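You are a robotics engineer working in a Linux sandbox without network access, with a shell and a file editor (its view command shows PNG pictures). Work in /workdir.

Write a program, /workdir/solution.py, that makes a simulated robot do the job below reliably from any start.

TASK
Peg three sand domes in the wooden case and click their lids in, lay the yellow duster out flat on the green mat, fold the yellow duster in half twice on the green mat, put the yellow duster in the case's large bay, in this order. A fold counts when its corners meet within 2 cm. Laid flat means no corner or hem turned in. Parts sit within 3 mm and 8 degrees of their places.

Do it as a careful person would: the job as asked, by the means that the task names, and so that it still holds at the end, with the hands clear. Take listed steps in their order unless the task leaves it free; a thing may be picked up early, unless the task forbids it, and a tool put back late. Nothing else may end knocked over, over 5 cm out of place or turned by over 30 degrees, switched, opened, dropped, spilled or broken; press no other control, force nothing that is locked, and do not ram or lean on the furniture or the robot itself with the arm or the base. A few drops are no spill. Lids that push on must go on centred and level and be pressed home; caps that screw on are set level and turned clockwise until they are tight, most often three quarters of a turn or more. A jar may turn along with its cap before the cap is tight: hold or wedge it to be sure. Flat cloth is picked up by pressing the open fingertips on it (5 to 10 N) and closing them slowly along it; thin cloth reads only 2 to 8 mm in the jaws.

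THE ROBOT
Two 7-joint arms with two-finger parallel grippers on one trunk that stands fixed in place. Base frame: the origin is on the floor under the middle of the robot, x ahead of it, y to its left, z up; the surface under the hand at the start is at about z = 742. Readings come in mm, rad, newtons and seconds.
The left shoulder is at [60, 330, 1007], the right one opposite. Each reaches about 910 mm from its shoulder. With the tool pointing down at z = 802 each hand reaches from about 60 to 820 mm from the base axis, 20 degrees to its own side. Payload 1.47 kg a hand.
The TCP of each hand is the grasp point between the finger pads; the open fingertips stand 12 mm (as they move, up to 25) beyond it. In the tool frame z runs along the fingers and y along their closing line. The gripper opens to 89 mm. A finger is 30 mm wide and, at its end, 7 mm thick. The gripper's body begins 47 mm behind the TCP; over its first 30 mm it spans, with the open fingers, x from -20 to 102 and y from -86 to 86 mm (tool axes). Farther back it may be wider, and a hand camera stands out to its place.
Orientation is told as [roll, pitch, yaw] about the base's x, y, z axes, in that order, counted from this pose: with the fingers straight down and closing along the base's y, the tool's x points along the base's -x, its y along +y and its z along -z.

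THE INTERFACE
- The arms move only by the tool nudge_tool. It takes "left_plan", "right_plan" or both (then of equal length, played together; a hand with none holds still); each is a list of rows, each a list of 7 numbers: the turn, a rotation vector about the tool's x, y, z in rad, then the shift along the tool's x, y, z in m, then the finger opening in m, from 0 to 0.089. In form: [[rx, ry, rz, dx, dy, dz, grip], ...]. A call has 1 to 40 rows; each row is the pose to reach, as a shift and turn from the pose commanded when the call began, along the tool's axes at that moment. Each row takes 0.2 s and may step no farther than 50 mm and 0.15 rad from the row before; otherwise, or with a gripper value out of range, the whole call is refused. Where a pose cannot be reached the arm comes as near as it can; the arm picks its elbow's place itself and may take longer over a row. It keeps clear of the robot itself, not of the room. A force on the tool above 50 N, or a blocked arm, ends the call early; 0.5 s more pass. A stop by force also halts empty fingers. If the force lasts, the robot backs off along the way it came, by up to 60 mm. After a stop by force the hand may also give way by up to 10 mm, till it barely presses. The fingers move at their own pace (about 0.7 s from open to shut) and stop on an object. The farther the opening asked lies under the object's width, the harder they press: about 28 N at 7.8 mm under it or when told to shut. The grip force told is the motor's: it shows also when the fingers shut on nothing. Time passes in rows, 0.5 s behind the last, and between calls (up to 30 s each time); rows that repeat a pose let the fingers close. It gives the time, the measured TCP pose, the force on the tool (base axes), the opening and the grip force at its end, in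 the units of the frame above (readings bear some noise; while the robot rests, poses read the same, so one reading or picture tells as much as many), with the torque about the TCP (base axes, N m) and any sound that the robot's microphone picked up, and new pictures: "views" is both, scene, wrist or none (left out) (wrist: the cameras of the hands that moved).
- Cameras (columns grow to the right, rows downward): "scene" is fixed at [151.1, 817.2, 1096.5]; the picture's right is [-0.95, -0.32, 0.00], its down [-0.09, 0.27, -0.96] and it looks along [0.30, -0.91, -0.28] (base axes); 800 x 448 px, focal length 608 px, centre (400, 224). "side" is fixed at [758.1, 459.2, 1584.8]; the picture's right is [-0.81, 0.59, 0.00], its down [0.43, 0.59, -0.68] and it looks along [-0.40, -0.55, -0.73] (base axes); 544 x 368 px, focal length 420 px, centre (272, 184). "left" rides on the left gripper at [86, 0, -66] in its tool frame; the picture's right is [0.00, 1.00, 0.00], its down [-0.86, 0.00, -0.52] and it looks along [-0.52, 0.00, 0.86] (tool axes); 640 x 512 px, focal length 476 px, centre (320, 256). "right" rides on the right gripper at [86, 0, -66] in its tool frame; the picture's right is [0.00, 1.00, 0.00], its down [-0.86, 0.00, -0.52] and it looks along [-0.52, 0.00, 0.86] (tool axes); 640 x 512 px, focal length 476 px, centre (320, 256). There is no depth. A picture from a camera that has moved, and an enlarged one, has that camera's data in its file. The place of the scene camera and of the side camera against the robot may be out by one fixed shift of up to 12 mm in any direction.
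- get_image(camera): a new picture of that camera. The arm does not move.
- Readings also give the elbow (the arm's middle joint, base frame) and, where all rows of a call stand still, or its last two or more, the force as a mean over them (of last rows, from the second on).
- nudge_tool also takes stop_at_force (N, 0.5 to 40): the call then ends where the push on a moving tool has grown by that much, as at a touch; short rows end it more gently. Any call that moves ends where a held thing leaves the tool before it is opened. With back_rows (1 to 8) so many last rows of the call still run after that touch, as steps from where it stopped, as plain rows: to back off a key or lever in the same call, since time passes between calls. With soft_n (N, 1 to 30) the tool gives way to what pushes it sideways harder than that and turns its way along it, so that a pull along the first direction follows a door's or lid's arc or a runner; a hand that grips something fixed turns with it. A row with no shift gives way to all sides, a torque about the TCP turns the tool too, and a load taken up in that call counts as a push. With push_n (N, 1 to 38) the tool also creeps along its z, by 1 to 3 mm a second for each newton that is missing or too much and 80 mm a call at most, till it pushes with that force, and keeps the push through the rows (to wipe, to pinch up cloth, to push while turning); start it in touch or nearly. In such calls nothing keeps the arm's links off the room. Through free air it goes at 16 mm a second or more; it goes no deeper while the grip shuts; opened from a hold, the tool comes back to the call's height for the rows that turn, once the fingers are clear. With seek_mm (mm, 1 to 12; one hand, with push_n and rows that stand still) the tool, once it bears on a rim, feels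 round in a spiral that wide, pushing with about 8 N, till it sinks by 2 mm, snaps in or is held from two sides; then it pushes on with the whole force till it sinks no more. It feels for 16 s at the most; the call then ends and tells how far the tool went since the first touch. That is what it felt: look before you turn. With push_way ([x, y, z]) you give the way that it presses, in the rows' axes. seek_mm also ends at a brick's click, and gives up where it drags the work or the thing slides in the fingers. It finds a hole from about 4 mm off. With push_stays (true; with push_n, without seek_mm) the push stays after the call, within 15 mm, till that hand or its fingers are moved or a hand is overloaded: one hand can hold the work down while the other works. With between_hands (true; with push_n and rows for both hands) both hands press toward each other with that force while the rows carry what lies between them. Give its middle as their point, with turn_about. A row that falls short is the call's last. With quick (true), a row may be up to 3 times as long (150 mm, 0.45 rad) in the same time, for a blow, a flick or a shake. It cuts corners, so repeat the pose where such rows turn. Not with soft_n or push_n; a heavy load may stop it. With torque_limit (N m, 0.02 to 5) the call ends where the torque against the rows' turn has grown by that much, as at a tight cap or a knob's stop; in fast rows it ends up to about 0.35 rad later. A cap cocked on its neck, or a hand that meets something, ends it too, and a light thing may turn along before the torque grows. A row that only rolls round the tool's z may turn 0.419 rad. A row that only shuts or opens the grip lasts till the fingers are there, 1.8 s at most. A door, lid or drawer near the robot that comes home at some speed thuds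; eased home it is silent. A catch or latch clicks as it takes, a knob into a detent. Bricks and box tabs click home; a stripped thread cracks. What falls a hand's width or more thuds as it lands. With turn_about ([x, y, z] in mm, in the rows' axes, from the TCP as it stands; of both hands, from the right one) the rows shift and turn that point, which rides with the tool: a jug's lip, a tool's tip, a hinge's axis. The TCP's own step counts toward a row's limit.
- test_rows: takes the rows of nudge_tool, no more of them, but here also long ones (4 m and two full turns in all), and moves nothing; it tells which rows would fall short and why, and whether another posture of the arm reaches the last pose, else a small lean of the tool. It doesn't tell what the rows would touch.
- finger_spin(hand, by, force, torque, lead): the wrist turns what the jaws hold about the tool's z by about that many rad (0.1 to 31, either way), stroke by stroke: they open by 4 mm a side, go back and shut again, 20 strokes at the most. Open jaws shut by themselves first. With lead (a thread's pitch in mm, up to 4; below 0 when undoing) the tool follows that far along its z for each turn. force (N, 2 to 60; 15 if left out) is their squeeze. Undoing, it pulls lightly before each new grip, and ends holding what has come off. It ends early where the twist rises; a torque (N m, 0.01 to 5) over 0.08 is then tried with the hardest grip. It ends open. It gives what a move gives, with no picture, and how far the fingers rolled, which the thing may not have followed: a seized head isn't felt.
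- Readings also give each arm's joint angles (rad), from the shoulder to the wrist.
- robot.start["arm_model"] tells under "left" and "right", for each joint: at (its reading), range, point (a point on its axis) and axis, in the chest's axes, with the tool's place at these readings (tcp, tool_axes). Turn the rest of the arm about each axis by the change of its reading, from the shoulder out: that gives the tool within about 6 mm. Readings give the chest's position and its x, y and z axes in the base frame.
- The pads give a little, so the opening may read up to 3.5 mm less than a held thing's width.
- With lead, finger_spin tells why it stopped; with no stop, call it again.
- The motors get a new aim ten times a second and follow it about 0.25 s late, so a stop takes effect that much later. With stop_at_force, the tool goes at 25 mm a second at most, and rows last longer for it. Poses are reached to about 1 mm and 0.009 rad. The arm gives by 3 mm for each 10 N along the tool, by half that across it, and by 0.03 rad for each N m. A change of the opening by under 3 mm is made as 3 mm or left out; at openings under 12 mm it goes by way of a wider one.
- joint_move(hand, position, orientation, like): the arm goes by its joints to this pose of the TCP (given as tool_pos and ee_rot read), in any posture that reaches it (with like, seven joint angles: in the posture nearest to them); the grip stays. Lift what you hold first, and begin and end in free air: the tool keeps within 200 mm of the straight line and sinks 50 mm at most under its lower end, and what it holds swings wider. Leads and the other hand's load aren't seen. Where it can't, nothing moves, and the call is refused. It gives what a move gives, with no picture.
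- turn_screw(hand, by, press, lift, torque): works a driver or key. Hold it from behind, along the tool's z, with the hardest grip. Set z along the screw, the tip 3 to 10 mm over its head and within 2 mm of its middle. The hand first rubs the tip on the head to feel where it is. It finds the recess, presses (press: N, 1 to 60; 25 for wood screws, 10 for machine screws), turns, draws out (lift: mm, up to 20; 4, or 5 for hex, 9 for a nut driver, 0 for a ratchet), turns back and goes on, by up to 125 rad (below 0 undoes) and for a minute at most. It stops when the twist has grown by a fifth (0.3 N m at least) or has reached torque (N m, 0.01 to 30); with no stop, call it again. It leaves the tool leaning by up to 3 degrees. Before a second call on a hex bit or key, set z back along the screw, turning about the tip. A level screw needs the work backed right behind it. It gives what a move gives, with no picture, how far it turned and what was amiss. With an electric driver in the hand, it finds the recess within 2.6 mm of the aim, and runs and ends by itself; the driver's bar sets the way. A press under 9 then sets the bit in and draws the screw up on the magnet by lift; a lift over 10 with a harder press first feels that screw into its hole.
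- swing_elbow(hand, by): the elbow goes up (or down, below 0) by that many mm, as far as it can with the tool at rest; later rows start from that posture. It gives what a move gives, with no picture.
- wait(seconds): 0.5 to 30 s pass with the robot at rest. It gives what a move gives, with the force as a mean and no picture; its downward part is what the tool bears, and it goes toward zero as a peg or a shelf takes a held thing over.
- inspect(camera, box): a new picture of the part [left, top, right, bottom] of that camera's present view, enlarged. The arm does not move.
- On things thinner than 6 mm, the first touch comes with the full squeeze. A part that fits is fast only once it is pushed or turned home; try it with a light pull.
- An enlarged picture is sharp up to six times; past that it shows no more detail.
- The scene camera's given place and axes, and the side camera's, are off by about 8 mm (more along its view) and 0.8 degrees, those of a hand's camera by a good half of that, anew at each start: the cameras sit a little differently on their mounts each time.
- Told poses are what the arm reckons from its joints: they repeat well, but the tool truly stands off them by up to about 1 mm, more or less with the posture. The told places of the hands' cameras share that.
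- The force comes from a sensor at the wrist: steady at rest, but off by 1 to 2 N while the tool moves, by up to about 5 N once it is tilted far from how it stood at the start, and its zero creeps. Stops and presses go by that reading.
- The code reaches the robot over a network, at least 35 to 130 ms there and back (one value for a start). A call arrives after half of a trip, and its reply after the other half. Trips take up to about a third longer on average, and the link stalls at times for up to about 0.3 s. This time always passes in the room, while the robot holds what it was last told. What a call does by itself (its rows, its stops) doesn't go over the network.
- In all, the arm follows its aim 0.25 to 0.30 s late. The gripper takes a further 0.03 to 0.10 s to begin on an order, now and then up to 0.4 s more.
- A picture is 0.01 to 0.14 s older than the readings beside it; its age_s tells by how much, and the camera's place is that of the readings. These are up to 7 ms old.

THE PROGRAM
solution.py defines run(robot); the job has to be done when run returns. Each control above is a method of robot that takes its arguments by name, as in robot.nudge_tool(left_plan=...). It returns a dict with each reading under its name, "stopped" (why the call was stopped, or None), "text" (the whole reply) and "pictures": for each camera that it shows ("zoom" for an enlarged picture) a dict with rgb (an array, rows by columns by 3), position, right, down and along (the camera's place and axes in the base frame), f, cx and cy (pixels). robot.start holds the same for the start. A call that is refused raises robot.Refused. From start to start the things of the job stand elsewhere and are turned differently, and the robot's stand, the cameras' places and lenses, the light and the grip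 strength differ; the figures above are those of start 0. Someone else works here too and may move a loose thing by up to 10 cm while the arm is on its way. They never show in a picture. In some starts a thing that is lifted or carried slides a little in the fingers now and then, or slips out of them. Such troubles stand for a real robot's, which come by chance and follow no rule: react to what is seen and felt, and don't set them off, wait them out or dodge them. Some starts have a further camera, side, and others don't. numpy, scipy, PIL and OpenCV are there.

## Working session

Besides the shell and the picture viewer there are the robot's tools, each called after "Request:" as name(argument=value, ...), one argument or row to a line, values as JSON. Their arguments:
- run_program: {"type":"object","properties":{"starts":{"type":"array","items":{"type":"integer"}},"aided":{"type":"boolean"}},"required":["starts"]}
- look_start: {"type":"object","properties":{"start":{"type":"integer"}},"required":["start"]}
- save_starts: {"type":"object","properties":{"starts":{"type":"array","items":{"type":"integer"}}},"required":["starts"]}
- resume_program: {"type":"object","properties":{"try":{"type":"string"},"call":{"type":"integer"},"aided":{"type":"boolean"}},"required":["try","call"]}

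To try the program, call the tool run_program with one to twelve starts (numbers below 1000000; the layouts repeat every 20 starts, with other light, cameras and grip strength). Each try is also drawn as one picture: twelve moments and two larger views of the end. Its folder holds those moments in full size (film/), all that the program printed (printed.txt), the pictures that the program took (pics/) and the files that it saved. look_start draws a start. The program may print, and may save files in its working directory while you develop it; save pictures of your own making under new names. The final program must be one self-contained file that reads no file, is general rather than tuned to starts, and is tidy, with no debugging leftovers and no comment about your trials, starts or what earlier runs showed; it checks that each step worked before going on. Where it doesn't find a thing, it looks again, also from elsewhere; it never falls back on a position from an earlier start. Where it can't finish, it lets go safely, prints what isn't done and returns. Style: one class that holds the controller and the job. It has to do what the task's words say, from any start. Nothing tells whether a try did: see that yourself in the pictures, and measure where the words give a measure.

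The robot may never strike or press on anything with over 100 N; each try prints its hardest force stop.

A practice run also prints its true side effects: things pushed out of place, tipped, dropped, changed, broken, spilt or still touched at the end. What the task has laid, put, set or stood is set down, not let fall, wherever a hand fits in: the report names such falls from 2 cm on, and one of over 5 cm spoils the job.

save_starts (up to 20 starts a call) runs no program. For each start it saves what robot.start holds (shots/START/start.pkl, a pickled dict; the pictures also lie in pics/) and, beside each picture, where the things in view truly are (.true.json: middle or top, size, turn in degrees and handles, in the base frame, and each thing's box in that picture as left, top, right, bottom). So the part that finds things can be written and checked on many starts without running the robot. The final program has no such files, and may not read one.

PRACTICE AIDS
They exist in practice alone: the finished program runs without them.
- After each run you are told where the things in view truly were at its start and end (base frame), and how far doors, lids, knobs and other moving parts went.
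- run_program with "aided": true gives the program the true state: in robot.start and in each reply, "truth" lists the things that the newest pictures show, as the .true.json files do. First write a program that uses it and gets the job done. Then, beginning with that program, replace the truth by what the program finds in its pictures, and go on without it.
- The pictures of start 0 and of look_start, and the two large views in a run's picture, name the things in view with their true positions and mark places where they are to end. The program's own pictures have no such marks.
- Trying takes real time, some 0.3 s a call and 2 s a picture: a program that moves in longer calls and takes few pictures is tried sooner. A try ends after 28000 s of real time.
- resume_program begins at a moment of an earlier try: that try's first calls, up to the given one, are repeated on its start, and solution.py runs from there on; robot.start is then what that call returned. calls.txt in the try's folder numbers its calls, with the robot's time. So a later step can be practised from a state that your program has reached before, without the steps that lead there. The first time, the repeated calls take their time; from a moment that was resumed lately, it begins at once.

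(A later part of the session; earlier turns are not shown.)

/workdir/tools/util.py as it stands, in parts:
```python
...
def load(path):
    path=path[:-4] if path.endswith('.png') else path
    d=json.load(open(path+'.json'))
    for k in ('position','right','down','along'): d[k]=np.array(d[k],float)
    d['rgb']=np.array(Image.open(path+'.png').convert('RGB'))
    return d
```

View /workdir/tmp/a.png

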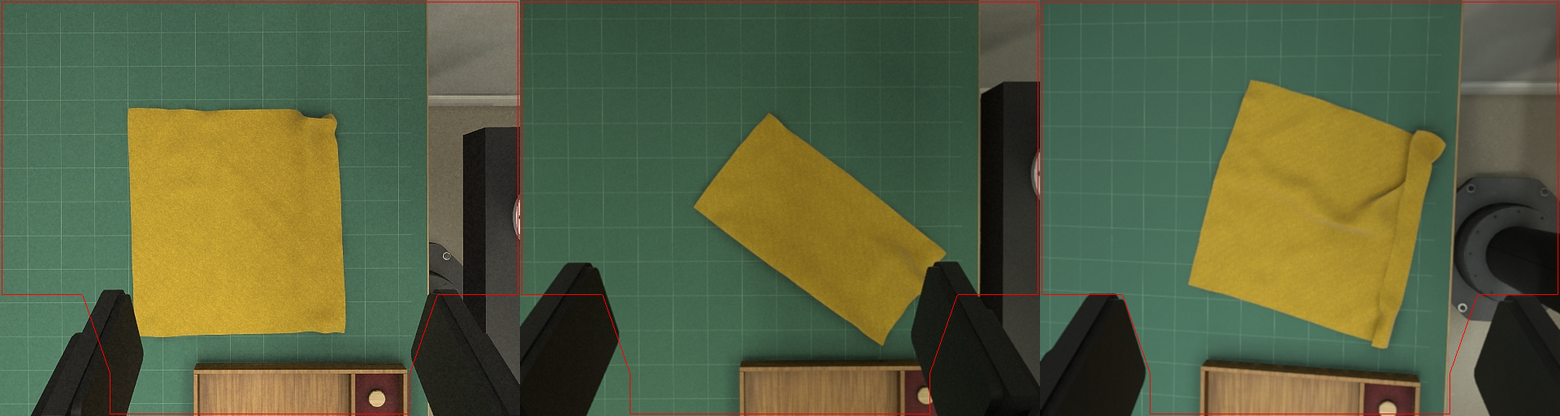

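```bash
cd /workdir; python3 - <<'E'
import json,numpy as np,pickle
for k in range(20):
    T=json.load(open(f'shots/{k}/pics/000_scene.true.json'))['things']; c=[t for t in T if t['name']=='wooden case'][0]['centre']
    s=pickle.load(open(f'shots/{k}/start.pkl','rb'))
    nx=max(c[0]-166,330+0.5*max(0,c[1]-653-30+620)); ly=c[1]-170
    print(k,c[:2],'mat',c[0]-191,'near',round(nx),'left',ly,'d far-left',round(np.hypot(nx+335-60,ly-30-330)),'d with mat edge',round(np.hypot(c[0]-191+10+335-60,ly-30-330)),np.round(s['chest position']))
E
```

```text
0 [390.0, 50.0] mat 199.0 near 330 left -120.0 d far-left 772 d with mat edge 682 [  -0.   -0. 1007.]
1 [390.0, 50.0] mat 199.0 near 330 left -120.0 d far-left 772 d with mat edge 682 [  -0.   -0. 1007.]
2 [390.0, 150.0] mat 199.0 near 374 left -20.0 d far-left 752 d with mat edge 615 [  -0.   -0. 1007.]
3 [390.0, 150.0] mat 199.0 near 374 left -20.0 d far-left 752 d with mat edge 615 [  -0.    0. 1007.]
4 [390.0, 50.0] mat 199.0 near 330 left -120.0 d far-left 772 d with mat edge 682 [  -0.   -0. 1007.]
5 [490.0, 150.0] mat 299.0 near 374 left -20.0 d far-left 752 d with mat edge 697 [  -0.   -0. 1007.]
6 [440.0, 0.0] mat 249.0 near 330 left -170.0 d far-left 804 d with mat edge 752 [  -0.    0. 1007.]
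7 [440.0, 100.0] mat 249.0 near 348 left -70.0 d far-left 757 d with mat edge 686 [   0.   -0. 1007.]
8 [490.0, 150.0] mat 299.0 near 374 left -20.0 d far-left 752 d with mat edge 697 [  -0.   -0. 1007.]
9 [390.0, 150.0] mat 199.0 near 374 left -20.0 d far-left 752 d with mat edge 615 [   0.    0. 1007.]
10 [490.0, 150.0] mat 299.0 near 374 left -20.0 d far-left 752 d with mat edge 697 [  -0.   -0. 1007.]
11 [540.0, 200.0] mat 349.0 near 398 left 30.0 d far-left 750 d with mat edge 715 [  -0.    0. 1007.]
12 [390.0, 150.0] mat 199.0 near 374 left -20.0 d far-left 752 d with mat edge 615 [  -0.    0. 1007.]
13 [490.0, 50.0] mat 299.0 near 330 left -120.0 d far-left 772 d with mat edge 756 [   0.   -0. 1007.]
14 [440.0, 200.0] mat 249.0 near 398 left 30.0 d far-left 750 d with mat edge 628 [   0.   -0. 1007.]
15 [540.0, 200.0] mat 349.0 near 398 left 30.0 d far-left 750 d with mat edge 715 [   0.   -0. 1007.]
16 [490.0, 150.0] mat 299.0 near 374 left -20.0 d far-left 752 d with mat edge 697 [  -0.    0. 1007.]
17 [490.0, 50.0] mat 299.0 near 330 left -120.0 d far-left 772 d with mat edge 756 [   0.   -0. 1007.]
18 [540.0, 200.0] mat 349.0 near 398 left 30.0 d far-left 750 d with mat edge 715 [  -0.   -0. 1007.]
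19 [390.0, 50.0] mat 199.0 near 330 left -120.0 d far-left 772 d with mat edge 682 [   0.    0. 1007.]
```

```bash
cd /workdir; for s in 20 21 23 25 26 30 34 35 38; do grep -h -B1 "taut" runs/020_start$s/log.txt | grep -v '^--' | sed -E 's/ o\[[^]]*\]//g; s/([lr]) \[[^]]*\]/\1/g; s/ ff[0-9.]+//g' | cut -c1-105 | paste - - | sed -E 's/ +/ /g; s/up l F\[[^]]*\]//; s/\| r F\[[^]]*\]//' ; done | head -50
```

```text
 89.2  w10.0  w3.6	 91.3 taut from 272 to 325 l F[0.3, -2.0, 0.0] w10.4 | r F[-0.7, 2.0, -0.1] w3.6
 134.1  w1.6  w1.6	 135.6 taut from 273 to 293 l F[-0.5, -1.4, 0.1] w1.6 | r F[-0.8, 1.1, -0.2] w1.6
 73.9  w2.3  w3.3	 77.0 taut from 294 to 401 l F[0.1, -3.8, -0.4] w2.3 | r F[-0.1, 2.9, -0.1] w3.3
 175.5  w3.3  w3.3	 178.6 taut from 170 to 277 l F[-0.2, -3.6, -0.7] w3.3 | r F[0.2, 2.1, 0.0] w3.3
 206.3  w2.6  w2.3	 207.6 taut from 232 to 241 l F[0.0, -3.4, -0.4] w2.6 | r F[-0.1, 1.8, -0.3] w2.3
 248.8  w2.6  w2.3	 250.6 taut from 271 to 320 l F[0.2, -2.1, -0.4] w2.6 | r F[0.4, 0.3, -0.1] w2.3
 308.5  w5.0  w3.3	 310.7 taut from 308 to 370 l F[0.0, -2.6, -0.4] w5.0 | r F[0.4, 1.8, 0.3] w3.3
 340.5  w2.0  w2.3	 341.8 taut from 251 to 260 l F[-0.1, -3.3, -0.4] w2.0 | r F[0.4, 1.7, 0.3] w2.3
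 370.4  w2.6  w2.6	 371.5 taut from 249 to 241 l F[-0.2, -4.5, -0.7] w2.6 | r F[0.4, 3.0, 0.4] w2.3
 80.6  w3.6  w2.0	 82.7 taut from 269 to 327 l F[-0.1, -1.9, -0.4] w3.6 | r F[-0.9, 2.1, -0.1] w2.0
 115.6  w2.7  w2.0	 117.0 taut from 245 to 258 l F[0.4, -2.2, -0.3] w2.7 | r F[-0.8, 2.7, -0.1] w2.0
 147.5  w0.9  w1.5	 149.3 taut from 265 to 299 l F[0.0, -2.2, -0.2] w0.9 | r F[-0.5, 2.1, -0.2] w1.5
 209.0  w2.7  w2.0	 212.4 taut from 290 to 411 l F[0.1, -1.8, -0.2] w2.7 | r F[-1.2, 2.8, -0.5] w2.0
 295.1  w2.4  w3.6	 297.4 taut from 320 to 385 l F[0.2, -1.4, -0.6] w2.4 | r F[-0.7, 2.6, -0.5] w3.6
 327.9  w2.4  w2.0	 329.2 taut from 268 to 273 l F[0.2, -2.9, -0.2] w2.4 | r F[-0.6, 2.8, -0.9] w2.0
 369.7  w2.4  w2.7	 372.0 taut from 280 to 320 l F[0.0, -1.0, -0.4] w2.4 | r F[-0.4, 1.1, -0.4] w2.7
 86.5  w3.1  w4.4	 88.2 taut from 280 to 311 l F[0.0, -0.4, -0.6] w3.1 | r F[-0.4, 1.0, -0.2] w4.4
 174.2  w2.3  w1.7	 178.2 taut from 234 to 389 l F[-0.1, -1.4, -0.3] w2.3 | r F[-0.2, 1.8, -0.3] w1.7
 206.9  w2.7  w2.3	 208.9 taut from 187 to 232 l F[-1.0, -2.6, 0.1] w2.7 | r F[0.0, 3.2, -0.2] w2.3
 72.6  w0.8  w2.9	 75.5 taut from 313 to 402 l F[0.2, -2.1, -0.2] w1.2 | r F[0.0, 1.9, 0.2] w2.9
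 128.5  w2.9  w1.9	 130.8 taut from 234 to 302 l F[0.2, -1.6, -0.1] w2.9 | r F[-0.1, 1.7, 0.1] w1.9
 163.1  w2.9  w2.4	 164.2 taut from 234 to 234 l F[0.5, -2.6, -0.5] w2.9 | r F[-0.3, 2.5, 0.0] w2.4
 194.8  w2.4  w2.4	 196.0 taut from 181 to 189 l F[0.6, -0.5, -0.2] w2.4 | r F[-0.2, 1.7, -0.3] w2.4
 234.2  w1.9  w1.9	 235.7 taut from 257 to 272 l F[0.5, -1.9, -0.7] w1.9 | r F[-0.4, 2.7, -0.3] w1.9
 91.2  w3.2  w3.5	 93.6 taut from 257 to 326 l F[0.3, -1.4, -0.3] w3.2 | r F[-0.1, 2.1, -0.5] w3.5
 133.2  w5.1  w3.2	 134.5 taut from 272 to 279 l F[-0.2, -1.8, -0.4] w5.6 | r F[-0.2, 1.9, -0.1] w3.2
 162.5  w1.6  w2.4	 163.8 taut from 227 to 230 l F[0.1, -2.6, -0.3] w1.6 | r F[0.0, 2.6, -0.3] w2.4
 193.1  w2.4  w2.4	 195.0 taut from 195 to 229 l F[0.4, -1.1, -0.6] w2.4 | r F[-0.4, 1.0, -0.2] w2.4
 224.1  w2.9  w1.9	 226.2 taut from 228 to 270 l F[0.2, -1.2, -0.1] w3.2 | r F[0.1, 1.1, -0.8] w1.9
 346.2  w2.9  w2.9	 349.2 taut from 308 to 401 l F[0.2, -1.0, -0.8] w2.9 | r F[0.6, 1.9, -1.5] w2.9
 383.4  w4.5  w2.4	 384.6 taut from 214 to 212 l F[0.1, -1.9, -0.6] w4.5 | r F[-0.1, 1.9, 0.0] w2.4
 97.8  w2.4  w3.2	 100.8 taut from 252 to 346 l F[-0.5, -2.4, -0.6] w2.4 | r F[-0.2, 2.5, -0.2] w3.2
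 168.8  w3.2  w3.2	 171.1 taut from 282 to 346 l F[0.0, -1.7, -1.0] w3.2 | r F[0.1, 2.2, 0.0] w3.2
 196.7  w2.4  w2.4	 198.5 taut from 241 to 273 l F[-0.3, -1.7, -0.8] w2.4 | r F[-0.2, 2.2, -0.3] w2.4
 225.1  w2.7  w2.4	 227.7 taut from 215 to 320 l F[-0.4, -1.1, -0.6] w2.7 | r F[-0.1, 1.1, -0.1] w2.4
 108.1  w2.5  w2.2	 110.9 taut from 272 to 360 l F[-1.1, -3.1, -0.1] w2.5 | r F[-0.3, 2.5, -0.3] w2.2
 139.0  w2.5  w2.5	 140.2 taut from 239 to 242 l F[-1.3, -2.8, -0.1] w2.5 | r F[-0.3, 1.9, -0.3] w2.5
 178.5  w2.5  w2.5	 179.8 taut from 225 to 238 l F[-1.2, -2.4, 0.3] w2.5 | r F[-0.3, 1.8, 0.5] w2.5
 87.5  w2.6  w2.9	 90.2 taut from 248 to 332 l F[-0.3, -2.4, -0.2] w2.6 | r F[-0.2, 2.6, 0.1] w2.9
 127.0  w1.6  w2.6	 128.1 taut from 211 to 211 l F[-0.4, -3.2, -0.6] w1.6 | r F[0.6, 3.5, -0.1] w2.6
```

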